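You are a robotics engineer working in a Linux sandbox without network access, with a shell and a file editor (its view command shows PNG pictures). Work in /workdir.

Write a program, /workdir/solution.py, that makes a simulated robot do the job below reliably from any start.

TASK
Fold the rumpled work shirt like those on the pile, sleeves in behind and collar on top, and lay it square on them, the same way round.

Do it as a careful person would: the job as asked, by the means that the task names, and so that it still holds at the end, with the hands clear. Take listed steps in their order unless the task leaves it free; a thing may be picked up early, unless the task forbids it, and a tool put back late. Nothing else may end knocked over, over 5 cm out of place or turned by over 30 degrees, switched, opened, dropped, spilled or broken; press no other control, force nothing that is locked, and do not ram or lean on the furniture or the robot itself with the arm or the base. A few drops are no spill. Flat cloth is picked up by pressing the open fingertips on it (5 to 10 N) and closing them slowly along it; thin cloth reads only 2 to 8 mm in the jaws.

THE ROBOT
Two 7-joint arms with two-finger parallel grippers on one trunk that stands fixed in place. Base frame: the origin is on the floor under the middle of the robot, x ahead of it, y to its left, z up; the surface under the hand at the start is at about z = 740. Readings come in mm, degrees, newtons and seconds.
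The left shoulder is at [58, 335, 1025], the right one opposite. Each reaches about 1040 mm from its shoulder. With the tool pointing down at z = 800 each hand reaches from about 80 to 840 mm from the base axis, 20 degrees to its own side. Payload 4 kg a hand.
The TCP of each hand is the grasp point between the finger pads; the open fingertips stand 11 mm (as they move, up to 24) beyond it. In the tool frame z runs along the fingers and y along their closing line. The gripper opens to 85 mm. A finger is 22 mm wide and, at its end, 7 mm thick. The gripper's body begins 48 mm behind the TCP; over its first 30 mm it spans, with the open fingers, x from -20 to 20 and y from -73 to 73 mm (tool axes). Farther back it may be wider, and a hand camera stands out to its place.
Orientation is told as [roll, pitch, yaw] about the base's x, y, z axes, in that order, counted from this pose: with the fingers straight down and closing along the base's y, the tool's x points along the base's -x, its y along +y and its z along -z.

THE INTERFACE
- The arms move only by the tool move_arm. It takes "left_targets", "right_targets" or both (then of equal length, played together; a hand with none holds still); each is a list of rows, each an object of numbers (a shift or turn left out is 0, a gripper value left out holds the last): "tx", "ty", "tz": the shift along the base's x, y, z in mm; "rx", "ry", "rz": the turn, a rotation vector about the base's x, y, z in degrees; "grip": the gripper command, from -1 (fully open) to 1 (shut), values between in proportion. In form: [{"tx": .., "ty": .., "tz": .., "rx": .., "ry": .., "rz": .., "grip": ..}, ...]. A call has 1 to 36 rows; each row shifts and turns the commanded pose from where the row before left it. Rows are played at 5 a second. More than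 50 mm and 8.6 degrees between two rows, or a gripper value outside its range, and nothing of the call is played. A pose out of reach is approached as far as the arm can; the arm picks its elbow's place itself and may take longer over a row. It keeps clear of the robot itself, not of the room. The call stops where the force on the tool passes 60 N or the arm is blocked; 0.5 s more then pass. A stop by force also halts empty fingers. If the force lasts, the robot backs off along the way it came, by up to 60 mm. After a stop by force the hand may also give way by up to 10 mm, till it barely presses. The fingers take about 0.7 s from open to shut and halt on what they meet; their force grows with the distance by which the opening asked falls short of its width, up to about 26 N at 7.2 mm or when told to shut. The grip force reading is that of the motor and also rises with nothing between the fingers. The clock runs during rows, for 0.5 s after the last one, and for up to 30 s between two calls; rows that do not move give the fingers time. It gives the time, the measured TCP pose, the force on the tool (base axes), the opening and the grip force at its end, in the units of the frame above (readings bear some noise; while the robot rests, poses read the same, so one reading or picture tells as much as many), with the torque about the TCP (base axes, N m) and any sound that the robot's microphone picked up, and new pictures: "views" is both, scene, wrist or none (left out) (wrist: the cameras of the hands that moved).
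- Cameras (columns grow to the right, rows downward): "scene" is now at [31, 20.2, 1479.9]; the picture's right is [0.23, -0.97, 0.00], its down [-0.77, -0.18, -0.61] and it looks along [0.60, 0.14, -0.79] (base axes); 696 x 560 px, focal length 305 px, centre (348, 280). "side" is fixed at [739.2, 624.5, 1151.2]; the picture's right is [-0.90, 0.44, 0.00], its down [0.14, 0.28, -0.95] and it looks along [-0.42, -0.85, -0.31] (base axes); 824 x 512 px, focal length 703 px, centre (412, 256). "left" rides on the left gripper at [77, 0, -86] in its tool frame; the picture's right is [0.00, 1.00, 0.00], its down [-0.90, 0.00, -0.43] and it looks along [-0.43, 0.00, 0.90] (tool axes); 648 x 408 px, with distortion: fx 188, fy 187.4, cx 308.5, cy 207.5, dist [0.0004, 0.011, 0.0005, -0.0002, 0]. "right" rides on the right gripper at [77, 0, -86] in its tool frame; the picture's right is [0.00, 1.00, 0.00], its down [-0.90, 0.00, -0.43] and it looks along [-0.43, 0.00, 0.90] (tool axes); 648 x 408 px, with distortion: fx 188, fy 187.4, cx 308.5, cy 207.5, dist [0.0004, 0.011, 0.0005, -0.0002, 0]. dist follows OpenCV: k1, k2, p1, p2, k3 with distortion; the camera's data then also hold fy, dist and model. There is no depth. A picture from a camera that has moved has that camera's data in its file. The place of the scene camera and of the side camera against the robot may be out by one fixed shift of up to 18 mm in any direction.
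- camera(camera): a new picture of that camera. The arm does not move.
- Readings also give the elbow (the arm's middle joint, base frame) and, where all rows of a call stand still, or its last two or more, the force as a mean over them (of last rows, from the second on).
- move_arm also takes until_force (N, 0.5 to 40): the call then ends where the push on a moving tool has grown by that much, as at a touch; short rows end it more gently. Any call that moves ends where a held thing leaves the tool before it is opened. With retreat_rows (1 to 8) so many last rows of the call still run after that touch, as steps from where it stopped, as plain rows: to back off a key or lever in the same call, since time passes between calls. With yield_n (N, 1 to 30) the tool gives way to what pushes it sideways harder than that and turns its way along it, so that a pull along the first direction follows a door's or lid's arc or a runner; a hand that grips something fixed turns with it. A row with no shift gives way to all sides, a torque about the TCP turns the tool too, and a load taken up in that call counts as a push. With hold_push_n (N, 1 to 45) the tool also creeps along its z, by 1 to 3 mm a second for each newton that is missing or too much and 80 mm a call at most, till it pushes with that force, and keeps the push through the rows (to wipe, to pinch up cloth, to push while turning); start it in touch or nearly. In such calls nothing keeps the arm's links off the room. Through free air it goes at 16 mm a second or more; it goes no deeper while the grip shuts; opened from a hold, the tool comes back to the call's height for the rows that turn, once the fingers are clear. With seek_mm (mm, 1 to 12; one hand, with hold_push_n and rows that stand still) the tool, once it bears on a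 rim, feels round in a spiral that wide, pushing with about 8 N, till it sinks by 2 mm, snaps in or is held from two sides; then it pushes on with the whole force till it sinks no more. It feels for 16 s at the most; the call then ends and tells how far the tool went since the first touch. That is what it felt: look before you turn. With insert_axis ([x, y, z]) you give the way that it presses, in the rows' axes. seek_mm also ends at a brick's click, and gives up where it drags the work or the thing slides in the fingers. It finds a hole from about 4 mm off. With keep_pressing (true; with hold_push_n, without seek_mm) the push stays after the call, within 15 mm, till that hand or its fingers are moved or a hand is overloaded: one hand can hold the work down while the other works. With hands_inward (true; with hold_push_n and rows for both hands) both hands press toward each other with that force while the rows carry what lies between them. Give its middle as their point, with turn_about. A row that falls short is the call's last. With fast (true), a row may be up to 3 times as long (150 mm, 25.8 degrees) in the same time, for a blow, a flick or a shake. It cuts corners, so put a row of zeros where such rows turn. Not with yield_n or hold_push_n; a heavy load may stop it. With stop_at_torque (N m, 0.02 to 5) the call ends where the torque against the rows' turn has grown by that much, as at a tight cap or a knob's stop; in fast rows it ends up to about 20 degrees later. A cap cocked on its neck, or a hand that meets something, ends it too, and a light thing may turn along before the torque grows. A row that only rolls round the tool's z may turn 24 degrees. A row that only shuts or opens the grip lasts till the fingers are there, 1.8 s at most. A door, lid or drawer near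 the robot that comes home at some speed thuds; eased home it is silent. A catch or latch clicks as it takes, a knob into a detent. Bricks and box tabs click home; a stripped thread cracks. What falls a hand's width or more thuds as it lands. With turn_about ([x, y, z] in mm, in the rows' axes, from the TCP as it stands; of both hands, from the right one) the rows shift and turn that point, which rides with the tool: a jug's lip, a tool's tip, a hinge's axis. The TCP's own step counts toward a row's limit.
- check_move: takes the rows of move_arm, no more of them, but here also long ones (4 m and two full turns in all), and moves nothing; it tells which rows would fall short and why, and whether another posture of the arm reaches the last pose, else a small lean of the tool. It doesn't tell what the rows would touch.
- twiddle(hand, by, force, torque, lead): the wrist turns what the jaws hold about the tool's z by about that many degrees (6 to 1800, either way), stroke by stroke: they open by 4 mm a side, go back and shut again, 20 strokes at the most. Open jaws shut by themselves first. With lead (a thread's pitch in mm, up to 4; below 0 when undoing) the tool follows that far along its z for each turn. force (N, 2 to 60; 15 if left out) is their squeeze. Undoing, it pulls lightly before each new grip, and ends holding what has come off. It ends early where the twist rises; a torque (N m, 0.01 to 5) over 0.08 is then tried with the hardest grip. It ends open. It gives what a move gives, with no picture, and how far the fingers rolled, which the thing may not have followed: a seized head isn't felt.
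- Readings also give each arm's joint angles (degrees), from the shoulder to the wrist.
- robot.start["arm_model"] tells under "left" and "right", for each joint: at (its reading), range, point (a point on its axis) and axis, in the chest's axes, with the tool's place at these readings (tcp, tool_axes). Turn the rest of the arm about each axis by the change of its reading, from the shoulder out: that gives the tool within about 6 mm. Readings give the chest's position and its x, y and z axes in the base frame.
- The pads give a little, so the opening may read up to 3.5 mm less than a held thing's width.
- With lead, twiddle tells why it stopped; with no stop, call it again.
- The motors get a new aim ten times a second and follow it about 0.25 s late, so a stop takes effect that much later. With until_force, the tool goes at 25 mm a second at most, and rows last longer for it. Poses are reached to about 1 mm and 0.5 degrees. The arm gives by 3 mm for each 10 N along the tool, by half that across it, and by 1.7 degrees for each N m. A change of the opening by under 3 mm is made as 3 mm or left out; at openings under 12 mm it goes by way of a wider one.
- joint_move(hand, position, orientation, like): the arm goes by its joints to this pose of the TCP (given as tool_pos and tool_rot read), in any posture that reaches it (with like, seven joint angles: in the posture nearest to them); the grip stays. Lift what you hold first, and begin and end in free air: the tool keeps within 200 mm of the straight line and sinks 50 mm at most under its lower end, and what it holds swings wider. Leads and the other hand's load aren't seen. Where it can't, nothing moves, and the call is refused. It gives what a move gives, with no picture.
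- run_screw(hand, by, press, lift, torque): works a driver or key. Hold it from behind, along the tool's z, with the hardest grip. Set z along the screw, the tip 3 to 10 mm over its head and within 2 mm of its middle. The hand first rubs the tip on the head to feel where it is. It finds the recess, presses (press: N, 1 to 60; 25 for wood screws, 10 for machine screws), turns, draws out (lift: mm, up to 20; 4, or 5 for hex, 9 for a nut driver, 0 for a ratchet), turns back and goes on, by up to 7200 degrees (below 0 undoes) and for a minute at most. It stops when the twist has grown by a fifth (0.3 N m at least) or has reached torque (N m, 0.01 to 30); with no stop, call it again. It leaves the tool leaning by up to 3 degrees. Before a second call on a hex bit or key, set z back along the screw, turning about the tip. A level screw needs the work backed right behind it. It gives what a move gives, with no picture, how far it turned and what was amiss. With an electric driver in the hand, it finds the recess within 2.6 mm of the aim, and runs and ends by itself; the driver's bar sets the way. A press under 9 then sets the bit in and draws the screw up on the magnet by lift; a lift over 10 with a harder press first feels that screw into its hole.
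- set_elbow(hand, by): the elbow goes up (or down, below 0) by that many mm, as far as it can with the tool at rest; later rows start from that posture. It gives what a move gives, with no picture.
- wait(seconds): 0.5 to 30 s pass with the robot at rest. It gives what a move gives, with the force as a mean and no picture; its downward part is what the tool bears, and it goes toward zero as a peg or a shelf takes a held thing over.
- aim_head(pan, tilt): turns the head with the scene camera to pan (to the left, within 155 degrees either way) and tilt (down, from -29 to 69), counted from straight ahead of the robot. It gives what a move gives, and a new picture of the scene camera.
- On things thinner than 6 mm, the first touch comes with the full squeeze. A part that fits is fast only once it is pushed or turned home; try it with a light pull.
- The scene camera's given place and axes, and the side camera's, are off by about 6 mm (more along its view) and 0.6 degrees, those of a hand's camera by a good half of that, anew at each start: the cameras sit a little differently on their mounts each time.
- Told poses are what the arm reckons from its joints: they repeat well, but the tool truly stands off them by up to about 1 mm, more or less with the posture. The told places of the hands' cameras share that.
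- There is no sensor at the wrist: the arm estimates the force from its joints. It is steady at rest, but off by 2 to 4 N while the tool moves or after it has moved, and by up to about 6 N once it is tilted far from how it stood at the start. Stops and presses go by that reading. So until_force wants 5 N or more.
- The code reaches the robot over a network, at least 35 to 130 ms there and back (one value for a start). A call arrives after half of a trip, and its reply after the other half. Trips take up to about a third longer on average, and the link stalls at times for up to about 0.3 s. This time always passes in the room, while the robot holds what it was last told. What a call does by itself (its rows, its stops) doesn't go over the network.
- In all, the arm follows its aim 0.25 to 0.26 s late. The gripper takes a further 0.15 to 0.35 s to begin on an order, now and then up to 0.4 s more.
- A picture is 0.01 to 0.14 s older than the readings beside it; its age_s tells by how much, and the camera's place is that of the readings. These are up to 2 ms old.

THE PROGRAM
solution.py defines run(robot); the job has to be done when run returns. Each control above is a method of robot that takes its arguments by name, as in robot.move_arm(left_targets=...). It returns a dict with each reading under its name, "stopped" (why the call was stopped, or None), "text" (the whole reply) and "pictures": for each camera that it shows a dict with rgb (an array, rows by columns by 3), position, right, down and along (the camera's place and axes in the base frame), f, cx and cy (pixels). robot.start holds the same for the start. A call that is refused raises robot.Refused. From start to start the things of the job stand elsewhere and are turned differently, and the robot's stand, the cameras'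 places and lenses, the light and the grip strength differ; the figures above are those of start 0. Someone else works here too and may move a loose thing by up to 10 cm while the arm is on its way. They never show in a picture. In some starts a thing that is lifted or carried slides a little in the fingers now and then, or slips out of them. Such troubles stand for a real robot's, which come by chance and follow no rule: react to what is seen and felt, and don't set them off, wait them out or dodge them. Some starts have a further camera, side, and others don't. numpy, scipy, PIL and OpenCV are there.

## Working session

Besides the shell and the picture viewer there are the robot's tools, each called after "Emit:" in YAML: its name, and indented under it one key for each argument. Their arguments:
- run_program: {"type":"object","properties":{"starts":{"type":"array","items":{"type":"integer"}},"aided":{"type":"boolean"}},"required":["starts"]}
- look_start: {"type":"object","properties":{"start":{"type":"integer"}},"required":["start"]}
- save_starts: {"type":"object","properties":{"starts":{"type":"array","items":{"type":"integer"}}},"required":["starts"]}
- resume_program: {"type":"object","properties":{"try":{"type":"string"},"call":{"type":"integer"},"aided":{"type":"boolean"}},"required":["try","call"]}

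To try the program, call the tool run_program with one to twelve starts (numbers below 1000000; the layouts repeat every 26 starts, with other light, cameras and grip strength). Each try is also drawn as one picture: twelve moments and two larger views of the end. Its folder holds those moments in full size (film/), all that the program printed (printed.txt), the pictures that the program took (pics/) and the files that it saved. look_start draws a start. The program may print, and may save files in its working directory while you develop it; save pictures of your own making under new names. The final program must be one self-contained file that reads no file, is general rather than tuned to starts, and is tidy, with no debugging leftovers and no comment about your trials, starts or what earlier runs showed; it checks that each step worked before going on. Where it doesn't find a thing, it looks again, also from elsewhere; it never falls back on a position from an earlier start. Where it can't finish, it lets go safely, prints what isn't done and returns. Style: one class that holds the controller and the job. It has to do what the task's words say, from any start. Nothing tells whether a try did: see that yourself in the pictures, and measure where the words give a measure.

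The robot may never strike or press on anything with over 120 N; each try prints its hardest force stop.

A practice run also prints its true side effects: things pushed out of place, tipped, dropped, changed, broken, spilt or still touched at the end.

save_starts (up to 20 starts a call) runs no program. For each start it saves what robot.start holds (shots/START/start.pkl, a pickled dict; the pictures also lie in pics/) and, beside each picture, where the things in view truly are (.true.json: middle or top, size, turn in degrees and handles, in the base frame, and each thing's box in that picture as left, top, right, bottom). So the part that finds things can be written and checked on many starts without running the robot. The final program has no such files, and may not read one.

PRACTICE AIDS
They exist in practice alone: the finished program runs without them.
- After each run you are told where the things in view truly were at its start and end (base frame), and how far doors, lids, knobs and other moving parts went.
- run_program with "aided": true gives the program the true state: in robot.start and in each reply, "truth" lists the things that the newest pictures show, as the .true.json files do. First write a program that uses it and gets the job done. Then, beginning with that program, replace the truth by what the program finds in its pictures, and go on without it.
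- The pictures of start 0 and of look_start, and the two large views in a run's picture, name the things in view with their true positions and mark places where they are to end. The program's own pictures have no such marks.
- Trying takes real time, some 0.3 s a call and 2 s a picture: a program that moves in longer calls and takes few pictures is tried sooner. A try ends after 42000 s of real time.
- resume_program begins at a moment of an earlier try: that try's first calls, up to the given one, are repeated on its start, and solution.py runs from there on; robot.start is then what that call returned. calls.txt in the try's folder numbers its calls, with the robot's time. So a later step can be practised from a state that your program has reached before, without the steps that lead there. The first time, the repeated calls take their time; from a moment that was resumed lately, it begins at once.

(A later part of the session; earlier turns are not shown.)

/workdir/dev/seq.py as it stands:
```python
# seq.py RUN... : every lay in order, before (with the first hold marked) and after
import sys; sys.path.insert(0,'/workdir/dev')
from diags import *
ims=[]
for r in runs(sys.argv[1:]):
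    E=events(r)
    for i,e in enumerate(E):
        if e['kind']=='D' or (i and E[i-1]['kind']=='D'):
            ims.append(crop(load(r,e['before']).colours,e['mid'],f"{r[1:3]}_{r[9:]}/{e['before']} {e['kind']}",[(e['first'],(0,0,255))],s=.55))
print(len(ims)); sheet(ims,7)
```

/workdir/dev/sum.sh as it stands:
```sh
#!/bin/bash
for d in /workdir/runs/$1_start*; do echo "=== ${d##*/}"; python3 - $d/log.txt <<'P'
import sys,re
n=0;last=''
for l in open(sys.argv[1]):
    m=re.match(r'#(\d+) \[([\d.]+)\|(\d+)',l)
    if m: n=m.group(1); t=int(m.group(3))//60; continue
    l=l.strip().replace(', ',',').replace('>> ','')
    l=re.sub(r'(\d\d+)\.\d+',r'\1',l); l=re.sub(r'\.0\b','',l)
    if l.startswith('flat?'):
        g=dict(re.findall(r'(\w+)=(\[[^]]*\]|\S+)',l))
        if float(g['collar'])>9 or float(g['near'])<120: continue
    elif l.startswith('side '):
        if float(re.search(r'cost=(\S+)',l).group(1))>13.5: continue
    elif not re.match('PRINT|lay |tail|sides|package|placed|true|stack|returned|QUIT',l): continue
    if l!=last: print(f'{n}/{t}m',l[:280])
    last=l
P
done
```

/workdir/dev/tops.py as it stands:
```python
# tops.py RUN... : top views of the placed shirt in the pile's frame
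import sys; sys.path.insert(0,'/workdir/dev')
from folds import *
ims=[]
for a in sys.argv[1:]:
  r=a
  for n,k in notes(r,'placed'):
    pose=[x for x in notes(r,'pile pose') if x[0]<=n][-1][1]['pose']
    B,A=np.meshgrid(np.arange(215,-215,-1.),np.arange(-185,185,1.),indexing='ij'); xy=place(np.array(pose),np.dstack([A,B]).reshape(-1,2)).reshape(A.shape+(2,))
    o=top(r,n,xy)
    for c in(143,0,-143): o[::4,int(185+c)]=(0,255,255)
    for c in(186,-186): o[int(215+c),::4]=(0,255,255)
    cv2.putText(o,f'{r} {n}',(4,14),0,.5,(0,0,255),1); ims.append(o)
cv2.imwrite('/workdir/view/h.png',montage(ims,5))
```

```bash
cd /workdir; sed -i "s/'PRINT|lay /'FAULTS|PRINT|lay /" dev/sum.sh; bash dev/sum.sh 030 | cut -c1-330
```

```text
=== 030_start110
46/19m tail y=-314 tail=[547,-139] half=302
51/27m flat? pose=[694,-435,69] collar=8.1 length=600 skew=3.7 hem=16 near=176 far=36 up=0 creases=0.061 excess=[-154,-19]
51/27m side sign=1 pose=[902,162,263] cost=11 expected=0 up=0
66/40m tail y=-314 tail=[486,-376] half=360
71/49m flat? pose=[782,-522,90] collar=4.4 length=686 skew=13 hem=9.9 near=163 far=57 up=0 creases=0.061 excess=[-85,-72]
71/49m side sign=1 pose=[676,110,292] cost=10 expected=0 up=0
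71/49m side sign=-1 pose=[805,-507,91] cost=13 expected=0 up=0
84/59m tail y=-314 tail=[371,-327] half=360
89/65m flat? pose=[892,-307,139] collar=1.6 length=603 skew=0.779 hem=16 near=230 far=-103 up=1 creases=0.004 excess=[168,-144]
89/65m side sign=-1 pose=[930,-314,142] cost=4.8 expected=1 up=1
95/67m lay held=[[-256,563],[-243,-7]] span=550 fold=0 back=[147,166]
101/74m flat? pose=[601,-488,93] collar=1.5 length=661 skew=3.1 hem=2.4 near=244 far=227 up=0 creases=0.015 excess=[99,95]
107/76m lay held=[[-264,583],[-229,19]] span=570 fold=0 back=[147,166]
112/81m flat? pose=[610,-484,91] collar=2 length=659 skew=0.464 hem=1.5 near=231 far=209 up=1 creases=0.11 excess=[91,80]
116/82m lay held=[[-261,568],[-229,16]] span=562 fold=1 back=[147,166]
122/86m flat? pose=[595,-477,89] collar=1.4 length=661 skew=3.3 hem=1.2 near=238 far=133 up=0 creases=0 excess=[5.6,3.6]
133/88m sides held=[[-305,538],[-228,14]] stops=[-65,-63] pose=[595,-477,89] error=[13,15] edges=[[-142,123],[-147,130],[-151,140],[-153,142],[-154,145]] neck=[-9.4,659]
142/93m package pose=[591,-156,88] edges=[[-147,145],[-148,148],[-149,148],[-150,149],[-150,150],[-149,151],[-148,147]] ends=[[2.3,336],[-0.1,355],[-2,334],[-1.5,346],[3.8,328]] neck=[-8.7,335]
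142/93m PRINT The folded shirt measures 298 by 358 mm.
164/96m stack pose=[591,-156,88] held=[[101,32],[-88,33]] hang=312
173/107m true corners=[[156,160],[-135,146],[-133,-168],[155,-165]] centre=[10,-11] neck=[3.2,163] own=[[-40,91],[147,123],[93,60],[-54,88]] top=39
173/107m placed edges=[[-141,160],[-143,158],[-150,159],[-153,161],[-152,157]] ends=[[-181,162],[-188,177],[-182,166],[-179,193],[-176,173]] offset=[3.6,7.8] slant=-2.1 peeping=9.7 pleats=0.009 width=296
173/107m PRINT On the pile it overhangs by 18 mm,and its print is 8 mm out of place.
173/107m FAULTS the shirt overhangs the pile
173/107m PRINT Attempt 1 did not work out: the shirt overhangs the pile.
181/107m true corners=[[156,160],[-135,146],[-133,-168],[155,-165]] centre=[10,-11] neck=[3.2,163] own=[[-40,91],[147,123],[93,60],[-54,88]] top=39
184/110m QUIT
=== 030_start125
45/19m tail y=-200 tail=[540,-125] half=341
50/28m flat? pose=[1008,-240,138] collar=3.2 length=659 skew=0.144 hem=6.2 near=222 far=-182 up=0 creases=0 excess=[75,-240]
50/28m side sign=-1 pose=[1009,-218,141] cost=11 expected=1 up=0
56/30m lay held=[[-249,552],[-244,33]] span=550 fold=0 back=[147,166]
61/39m flat? pose=[594,-370,90] collar=1.3 length=654 skew=0.379 hem=0.937 near=238 far=233 up=1 creases=0.024 excess=[100,103]
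67/41m lay held=[[-260,568],[-229,13]] span=562 fold=1 back=[147,166]
74/50m flat? pose=[598,-378,90] collar=1.8 length=662 skew=2.8 hem=0.036 near=244 far=144 up=0 creases=0.004 excess=[10,16]
83/55m sides held=[[-305,542],[-229,9.8]] stops=[-60,-49] pose=[598,-378,90] error=[-1.4,-7.1] edges=[[-110,142],[-120,149],[-128,153],[-134,149],[-150,151]] neck=[-7.5,660]
91/63m package pose=[605,-53,90] edges=[[-141,140],[-142,143],[-144,144],[-145,146],[-147,147],[-148,151],[-154,150]] ends=[[0.7,334],[0.2,352],[-2.7,329],[0.4,336],[6,320]] neck=[-9.1,329]
91/63m PRINT The folded shirt measures 292 by 356 mm.
108/68m stack pose=[605,-53,90] held=[[96,34],[-79,31]] hang=311
117/81m true corners=[[142,163],[-126,142],[-119,-173],[148,-156]] centre=[10,-9.4] neck=[-5.2,159] own=[[-24,97],[88,130],[80,91],[-57,79]] top=44
117/81m placed edges=[[-137,155],[-142,153],[-143,149],[-140,154],[-138,154]] ends=[[-177,154],[-180,176],[-181,172],[-176,188],[-175,177]] offset=[7.1,5.5] slant=-2.3 peeping=-0.986 pleats=0.093 width=304
117/81m PRINT On the pile it overhangs by 14 mm,and its print is 7 mm out of place.
117/81m FAULTS the front has a pleat
117/81m PRINT Attempt 1 did not work out: the front has a pleat.
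125/81m true corners=[[142,163],[-126,142],[-119,-173],[148,-156]] centre=[10,-9.4] neck=[-5.2,159] own=[[-24,97],[88,130],[80,91],[-57,79]] top=44
150/88m returned pose=[625,-587,15] home=[627,-587,14]
167/105m tail y=-201 tail=[434,87] half=245
170/112m QUIT
=== 030_start142
43/18m tail y=-106 tail=[585,-17] half=345
49/25m flat? pose=[866,-261,85] collar=8.2 length=632 skew=24 hem=11 near=229 far=-8.4 up=0 creases=0.012 excess=[-159,-122]
49/25m side sign=1 pose=[951,387,256] cost=10 expected=0 up=0
64/38m tail y=-106 tail=[584,-129] half=360
70/46m side sign=-1 pose=[1053,-178,141] cost=9.3 expected=1 up=1
77/49m lay held=[[-252,559],[-241,57]] span=550 fold=0 back=[147,166]
83/55m side sign=1 pose=[696,-289,100] cost=12 expected=1 up=0
86/57m lay held=[[255,562],[226,-4]] span=550 fold=0 back=[147,166]
91/63m flat? pose=[671,-271,87] collar=1.8 length=636 skew=0.423 hem=0.217 near=218 far=210 up=0 creases=0 excess=[74,88]
97/65m lay held=[[-256,558],[-228,9.7]] span=562 fold=0 back=[147,166]
103/71m flat? pose=[683,-275,89] collar=1.7 length=663 skew=1.5 hem=1.4 near=238 far=231 up=1 creases=0 excess=[86,100]
110/73m lay held=[[-267,578],[-228,14]] span=571 fold=1 back=[147,166]
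118/80m flat? pose=[737,-290,94] collar=1.5 length=656 skew=4.7 hem=2.8 near=243 far=107 up=0 creases=0.003 excess=[5.6,-15]
128/85m sides held=[[-309,558],[-229,21]] stops=[-61,-81] pose=[737,-290,94] error=[-4.3,1.7] edges=[[-141,105],[-143,117],[-144,132],[-135,143],[-130,160]] neck=[-2.4,655]
137/87m package pose=[710,25,89] edges=[[-136,141],[-137,138],[-141,138],[-141,140],[-142,141],[-142,143],[-142,143]] ends=[[-6.3,343],[-3.9,338],[0.7,332],[3.3,337],[5.6,327]] neck=[-24,331]
137/87m PRINT The folded shirt measures 282 by 351 mm.
156/92m stack pose=[710,25,89] held=[[93,35],[-75,32]] hang=306
164/102m true corners=[[-134,156],[-134,-162],[132,-169],[145,166]] centre=[5.8,-12] neck=[29,173] own=[[-4,86],[84,112],[70,86],[-53,94]] top=40
164/102m placed edges=[[-138,139],[-138,140],[-141,143],[-138,148],[-137,148]] ends=[[-177,168],[-181,183],[-184,179],[-179,180],[-178,175]] offset=[11,14] slant=-5 peeping=-3.3 pleats=0 width=286
164/102m PRINT On the pile it overhangs by 8 mm,and its print is 15 mm out of place.
164/102m PRINT Attempt 1 did not work out: forced.
173/103m true corners=[[-134,156],[-134,-162],[132,-169],[145,166]] centre=[5.8,-12] neck=[29,173] own=[[-4,86],[84,112],[70,86],[-53,94]] top=40
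181/110m QUIT
=== 030_start55
42/14m tail y=-100 tail=[662,36] half=321
47/21m flat? pose=[712,-149,67] collar=7.8 length=579 skew=10 hem=7.9 near=161 far=53 up=0 creases=0.046 excess=[-135,-2.3]
47/21m side sign=1 pose=[959,403,256] cost=11 expected=0 up=0
60/32m tail y=-100 tail=[556,-111] half=360
79/53m tail y=-100 tail=[666,-115] half=360
85/57m side sign=-1 pose=[986,-123,144] cost=3.2 expected=1 up=0
91/59m lay held=[[-254,561],[-207,-4.6]] span=550 fold=0 back=[147,166]
96/65m flat? pose=[717,-282,99] collar=1.1 length=640 skew=0.99 hem=4.8 near=232 far=199 up=1 creases=0.059 excess=[124,67]
103/70m lay held=[[-237,573],[-225,27]] span=562 fold=1 back=[147,166]
111/77m flat? pose=[733,-272,90] collar=1.4 length=659 skew=0.971 hem=4.1 near=237 far=118 up=0 creases=0.036 excess=[-14,-10]
122/81m sides held=[[-332,528],[-226,24]] stops=[-59,-79] pose=[733,-272,90] error=[-1.4,-5.6] edges=[[-119,108],[-137,117],[-142,123],[-148,125],[-151,126]] neck=[-0.8,658]
130/86m package pose=[721,21,90] edges=[[-131,133],[-132,133],[-136,134],[-135,134],[-136,135],[-136,137],[-135,138]] ends=[[4.1,318],[1.6,335],[-3.4,326],[-0.3,333],[1.2,317]] neck=[15,323]
130/86m PRINT The folded shirt measures 270 by 347 mm.
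150/88m stack pose=[721,21,90] held=[[87,32],[-71,35]] hang=302
158/96m true corners=[[-124,136],[-127,-164],[130,-160],[140,151]] centre=[5,-9.5] neck=[-7.6,168] own=[[-50,109],[68,146],[57,87],[-43,72]] top=56
158/96m placed edges=[[-132,135],[-128,136],[-130,140],[-134,142],[-135,140]] ends=[[-169,149],[-174,172],[-176,171],[-177,176],[-175,167]] offset=[3.6,-13] slant=5.3 peeping=-137 pleats=0.031 width=274
158/96m PRINT On the pile it overhangs by -0 mm,and its print is 14 mm out of place.
158/96m FAULTS the front has a pleat
158/96m PRINT Attempt 1 did not work out: the front has a pleat.
167/97m true corners=[[-124,136],[-127,-164],[130,-160],[140,151]] centre=[5,-9.5] neck=[-7.6,168] own=[[-50,109],[68,146],[57,87],[-43,72]] top=56
192/107m returned pose=[687,-649,-8.3] home=[699,-651,-9]
198/110m QUIT
=== 030_start57
43/16m tail y=170 tail=[498,280] half=334
48/23m flat? pose=[724,111,89] collar=7.8 length=646 skew=3.2 hem=14 near=196 far=47 up=0 creases=0.012 excess=[-91,-73]
48/23m side sign=1 pose=[845,732,256] cost=13 expected=0 up=0
60/34m tail y=170 tail=[435,158] half=359
66/42m side sign=-1 pose=[903,248,156] cost=13 expected=1 up=0
71/42m PRINT Spreading the shirt again: a hand fell short.
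76/42m PRINT Attempt 1 did not work out: a hand fell short.
79/42m PRINT Attempt 2 did not work out: a hand fell short.
82/42m PRINT Attempt 3 did not work out: a hand fell short.
85/42m PRINT Attempt 4 did not work out: a hand fell short.
88/43m PRINT Attempt 5 did not work out: a hand fell short.
93/43m PRINT Not done: the shirt is not folded and stacked (a hand fell short); a hand fell short.
=== 030_start62
48/19m tail y=170 tail=[544,324] half=312
53/26m flat? pose=[642,191,65] collar=7.7 length=560 skew=3.8 hem=5 near=165 far=56 up=0 creases=0.04 excess=[-137,10]
53/26m side sign=1 pose=[892,736,256] cost=9 expected=0 up=0
66/40m tail y=170 tail=[401,135] half=360
71/49m flat? pose=[1002,172,137] collar=1.4 length=661 skew=6.4 hem=2.3 near=249 far=-206 up=1 creases=0.036 excess=[88,-252]
71/49m side sign=-1 pose=[977,191,139] cost=3.8 expected=1 up=1
77/51m lay held=[[-256,561],[-231,-1.8]] span=550 fold=0 back=[147,166]
83/58m flat? pose=[599,98,91] collar=3.2 length=624 skew=0.394 hem=1.2 near=244 far=191 up=0 creases=0.039 excess=[43,86]
87/60m lay held=[[-252,549],[-229,4.8]] span=562 fold=0 back=[147,166]
93/66m flat? pose=[602,53,89] collar=1.3 length=665 skew=0.484 hem=0.908 near=233 far=242 up=1 creases=0 excess=[90,110]
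98/68m lay held=[[-259,573],[-229,5.9]] span=574 fold=1 back=[147,166]
105/76m flat? pose=[597,73,89] collar=0.869 length=662 skew=0.286 hem=1.8 near=237 far=137 up=0 creases=0 excess=[3.4,8.5]
115/80m sides held=[[-313,536],[-228,16]] stops=[-59,-58] pose=[597,73,89] error=[-0.268,-0.122] edges=[[-122,129],[-129,130],[-137,138],[-140,139],[-142,143]] neck=[-5.5,658]
123/85m package pose=[608,99,84] edges=[[-136,139],[-138,139],[-141,139],[-139,138],[-141,139],[-141,142],[-145,142]] ends=[[-8.2,342],[-6.6,359],[-2.9,348],[9.6,365],[14,336]] neck=[-6.4,345]
123/85m PRINT The folded shirt measures 280 by 365 mm.
133/87m stack pose=[609,99,84] held=[[94,43],[-78,30]] hang=319
142/94m true corners=[[155,147],[-120,155],[-145,-151],[128,-180]] centre=[12,-17] neck=[14,173] own=[[-1.2,113],[118,99],[93,77],[-49,65]] top=37
142/94m placed edges=[[-148,131],[-135,148],[-132,156],[-135,160],[-136,149]] ends=[[-173,159],[-182,180],[-192,176],[-193,189],[-192,169]] offset=[0.4,1.4] slant=-2.5 peeping=15 pleats=0 width=287
142/94m PRINT On the pile it overhangs by 17 mm,and its print is 1 mm out of place.
142/94m PRINT Attempt 1 did not work out: forced.
150/95m true corners=[[155,147],[-120,155],[-145,-151],[128,-180]] centre=[12,-17] neck=[14,173] own=[[-1.2,113],[118,99],[93,77],[-49,65]] top=37
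169/110m QUIT
```

```bash
cd /workdir; sed -n '/^#64 /,$p' runs/030_start57/log.txt | cut -c1-330; python dev/seq.py 030_start57 030_start110 030_start142 030_start55 030_start62 030_start125
```

```text
#64 [154.6|2512] scan<survey(4) L[645, 614, 1075] w85.1 t7 F0 j3,7:40,35 R[646, 194, 1076] w84.8 t28 F1 j3,7:9,-39 
#65 [156.3|2518] scan<survey(3) L[365, 615, 1076] w85.1 t0 F0 j3,7:50,57 R[365, 195, 1074] w84.8 t2 F2 j3,7:9,-56 
#66 [157.7|2521] raise_elbows<scan(0) L[366, 615, 1075] w85.1 t0 F1 j3,7:36,52 R[366, 194, 1074] w84.8 t2 F1 j3,7:9,-56  left hand out of reach, approached as far as the arm can: row 1
   >> watch off=[-62.5, 16.9, 2.3] cost=13.3
     T [[273, 141, 742], [270, 597, 750], [751, 749, 748], [730, 48, 758]] neck [608, 398, 746] 0.73 768.0
   >> flat? pose=[506.4, 90.5, 89.2] collar=15.0 length=690.2 skew=0.794 hem=11.7 near=189.0 far=255.1 up=0.0 creases=0.006 excess=[110.9, 128.3]
   >> side sign=1.0 pose=[901.2, 525.4, 206.1] cost=14.8 expected=1.0 up=0.0
   >> side sign=-1.0 pose=[903.7, 248.6, 156.0] cost=13.4 expected=1.0 up=0.0
   >> hem pose=[275.4, 374.7, -0.2] cost=3.9 sleeve=[-380.8, 501.4]
#67 [160.8|2529] approach<pinch(4) L[366, 615, 1076] w43.5 t0 F1 j3,7:34,61 R[365, 195, 1075] w44.8 t1 F0 j3,7:-14,1 
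#68 [161.6|2531] raise_elbows<approach(0) L[366, 615, 1076] w43.5 t0 F1 j3,7:34,61 R[365, 195, 1075] w44.8 t1 F0 j3,7:-14,1  left hand out of reach, approached as far as the arm can: row 1
#69 [162.5|2533] raise_elbows<approach(0) L[366, 615, 1076] w43.5 t0 F1 j3,7:34,61 R[365, 195, 1075] w44.8 t1 F0 j3,7:-14,1  right hand out of reach, approached as far as the arm can: row 1
#70 [165.5|2541] approach<pinch(6) L[722, 752, 880] w43.5 t27 F2 j3,7:18,63 R[251, 511, 864] w44.8 t45 F0 j3,7:3,-39  right hand out of reach, approached as far as the arm can: row 5 (row 5: the arm would meet the other arm; short by 9.0 mm and 1.0 degrees)
#71 [166.2|2543] approach<pinch(1) L[724, 752, 841] w43.5 t27 F1 j3,7:17,66 R[251, 511, 864] w44.8 t45 F1 j3,7:3,-39  right hand out of reach, approached as far as the arm can: row 1 (row 1: the arm would meet the other arm; short by 45.0 mm and 1.0 degrees)
PRINT Spreading the shirt again: a hand fell short.
#72 [168.1|2548] let_go<spread(1) L[723, 752, 837] w49.6 t27 F1 j3,7:17,66 R[251, 511, 864] w44.8 t45 F1 j3,7:3,-39 
#73 [169.1|2550] let_go<spread(3) L[725, 750, 887] w49.6 t18 F1 j3,7:26,54 R[251, 511, 864] w44.8 t45 F1 j3,7:3,-39  left hand out of reach, approached as far as the arm can: row 1 (row 1: the arm would meet the other arm; short by 22.0 mm and 6.0 degrees)
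#74 [170.4|2554] let_go<spread(2) L[696, 738, 1039] w49.6 t20 F1 j3,7:31,49 R[251, 511, 864] w44.8 t45 F1 j3,7:3,-39 
#75 [171.3|2556] let_go<spread(1) L[696, 738, 1038] w49.6 t20 F1 j3,7:31,49 R[251, 511, 864] w49.9 t45 F1 j3,7:3,-39 
#76 [172.2|2558] let_go<spread(3) L[696, 738, 1039] w49.6 t20 F1 j3,7:31,49 R[251, 511, 871] w49.9 t43 F2 j3,7:0,-36  right hand out of reach, approached as far as the arm can: row 1 (row 1: the arm would meet the other arm; short by 63.0 mm and 14.0 degrees)
PRINT Attempt 1 did not work out: a hand fell short.
#77 [173.0|2560] let_go<start_over(1) L[696, 738, 1039] w49.6 t20 F1 j3,7:31,49 R[251, 511, 871] w49.9 t43 F2 j3,7:0,-36 
#78 [173.7|2562] let_go<start_over(1) L[696, 738, 1039] w49.6 t20 F1 j3,7:31,49 R[251, 511, 871] w49.9 t43 F2 j3,7:0,-36 
#79 [174.5|2565] let_go<start_over(3) L[696, 738, 1039] w49.6 t20 F1 j3,7:31,49 R[251, 511, 871] w49.9 t43 F2 j3,7:0,-36  right hand out of reach, approached as far as the arm can: row 1 (row 1: the arm would meet the other arm; short by 70.0 mm and 14.0 degrees)
PRINT Attempt 2 did not work out: a hand fell short.
#80 [175.2|2567] let_go<start_over(1) L[696, 738, 1039] w49.6 t20 F1 j3,7:31,49 R[251, 511, 871] w49.9 t43 F2 j3,7:0,-36 
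#81 [175.9|2569] let_go<start_over(1) L[696, 738, 1039] w49.6 t20 F1 j3,7:31,49 R[251, 511, 871] w49.9 t43 F2 j3,7:0,-36 
#82 [176.7|2571] let_go<start_over(3) L[696, 738, 1039] w49.6 t20 F1 j3,7:31,49 R[251, 511, 871] w49.9 t43 F2 j3,7:0,-36  right hand out of reach, approached as far as the arm can: row 1 (row 1: the arm would meet the other arm; short by 70.0 mm and 14.0 degrees)
PRINT Attempt 3 did not work out: a hand fell short.
#83 [177.4|2573] let_go<start_over(1) L[696, 738, 1039] w49.6 t20 F1 j3,7:31,49 R[251, 511, 871] w49.9 t43 F2 j3,7:0,-36 
#84 [178.2|2575] let_go<start_over(1) L[696, 738, 1039] w49.6 t20 F1 j3,7:31,49 R[251, 511, 871] w49.9 t43 F2 j3,7:0,-36 
#85 [178.9|2577] let_go<start_over(3) L[696, 738, 1039] w49.6 t20 F1 j3,7:31,49 R[251, 511, 871] w49.9 t43 F2 j3,7:0,-36  right hand out of reach, approached as far as the arm can: row 1 (row 1: the arm would meet the other arm; short by 70.0 mm and 14.0 degrees)
PRINT Attempt 4 did not work out: a hand fell short.
#86 [179.7|2579] let_go<start_over(1) L[696, 738, 1039] w49.6 t20 F1 j3,7:31,49 R[251, 511, 871] w49.9 t43 F2 j3,7:0,-36 
#87 [180.4|2581] let_go<start_over(1) L[696, 738, 1039] w49.6 t20 F1 j3,7:31,49 R[251, 511, 871] w49.9 t43 F2 j3,7:0,-36 
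#88 [181.2|2583] let_go<start_over(3) L[696, 738, 1039] w49.6 t20 F1 j3,7:31,49 R[251, 511, 871] w49.9 t43 F2 j3,7:0,-36  right hand out of reach, approached as far as the arm can: row 1 (row 1: the arm would meet the other arm; short by 70.0 mm and 14.0 degrees)
PRINT Attempt 5 did not work out: a hand fell short.
#89 [181.9|2585] let_go<run(1) L[696, 738, 1039] w49.6 t20 F1 j3,7:31,49 R[251, 511, 871] w49.9 t43 F2 j3,7:0,-36 
#90 [182.6|2587] let_go<run(1) L[696, 738, 1039] w49.6 t20 F1 j3,7:31,49 R[251, 511, 871] w49.9 t43 F2 j3,7:0,-36 
#91 [183.4|2589] let_go<run(3) L[696, 738, 1039] w49.6 t20 F1 j3,7:31,49 R[251, 511, 871] w49.9 t43 F2 j3,7:0,-36  right hand out of reach, approached as far as the arm can: row 1 (row 1: the arm would meet the other arm; short by 70.0 mm and 14.0 degrees)
#92 [187.7|2601] home<run(0) L[696, 738, 1039] w49.6 t20 F1 j3,7:31,49 R[480, -290, 1078] w49.9 t0 F1 j3,7:6,-3 
#93 [191.3|2611] home<run(0) L[480, 290, 1078] w49.6 t0 F1 j3,7:1,-4 R[480, -290, 1078] w49.9 t0 F0 j3,7:6,-3 
PRINT Not done: the shirt is not folded and stacked (a hand fell short); a hand fell short.
18
```

View /workdir/view/h.png

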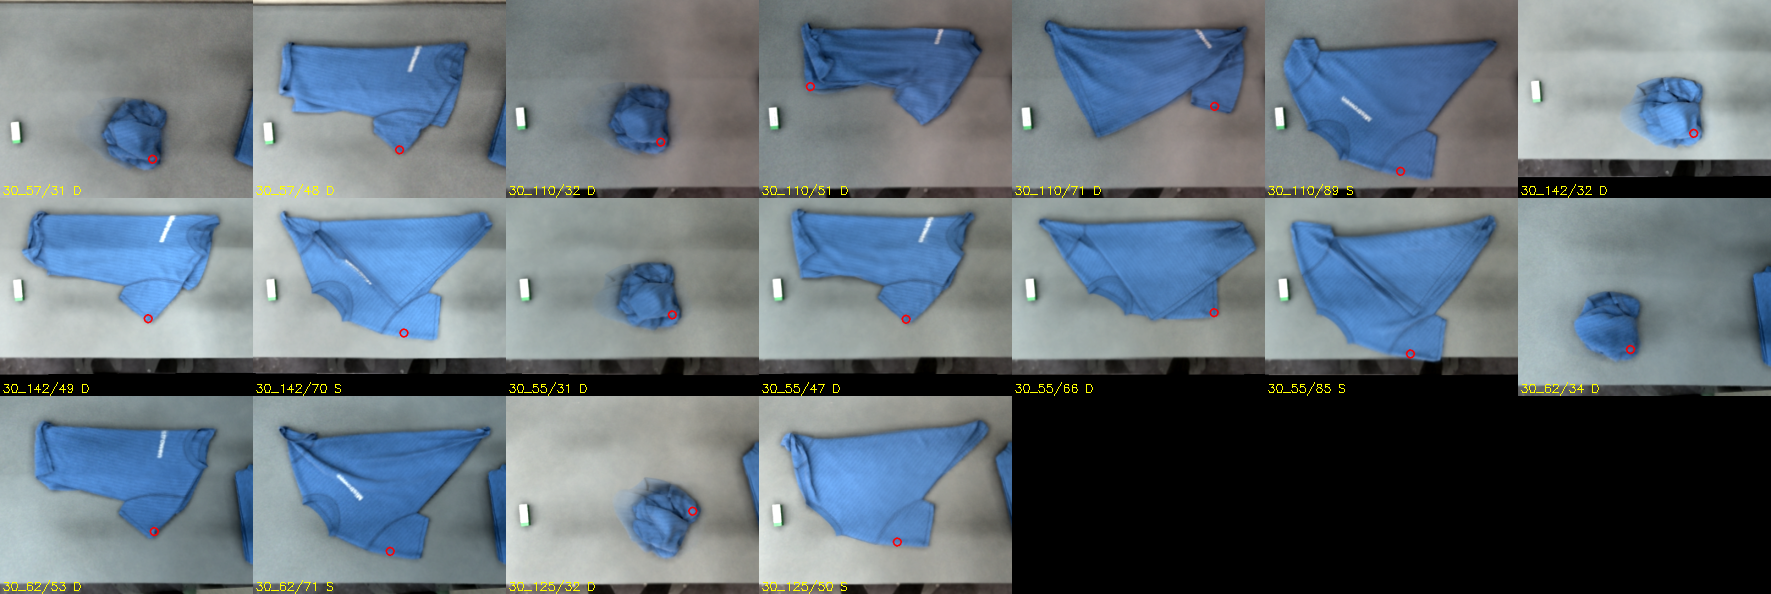

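View /workdir/runs/030_start57/film.png

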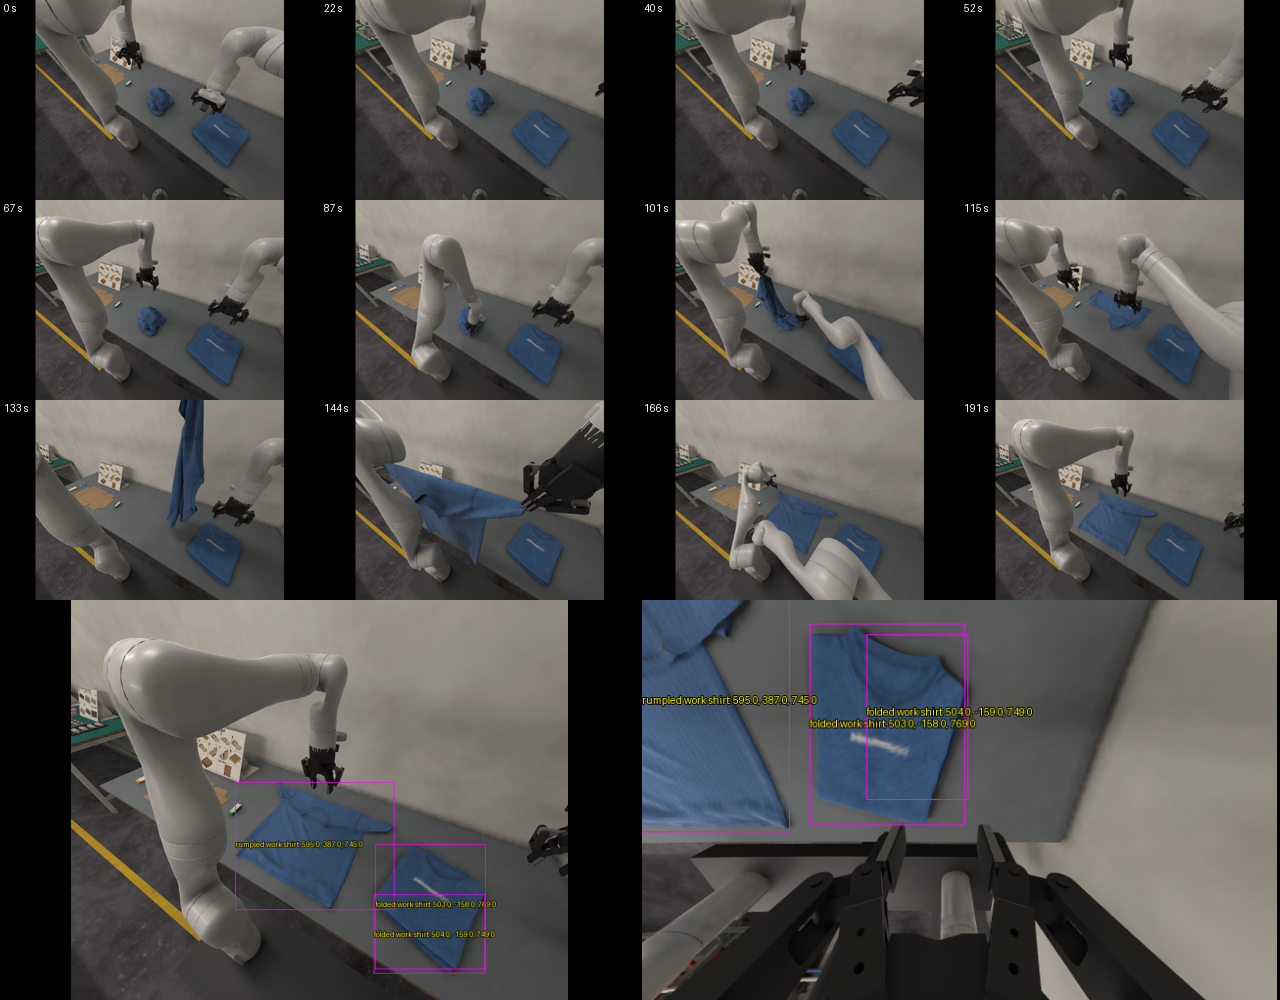

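```bash
cd /workdir; python dev/stk.py 030_start110 030_start125 030_start142 030_start55 030_start62; cp view/h.png view/h2.png; python dev/tops.py 030_start110 030_start125 030_start142 030_start55 030_start62
```

```text
(no output)
```

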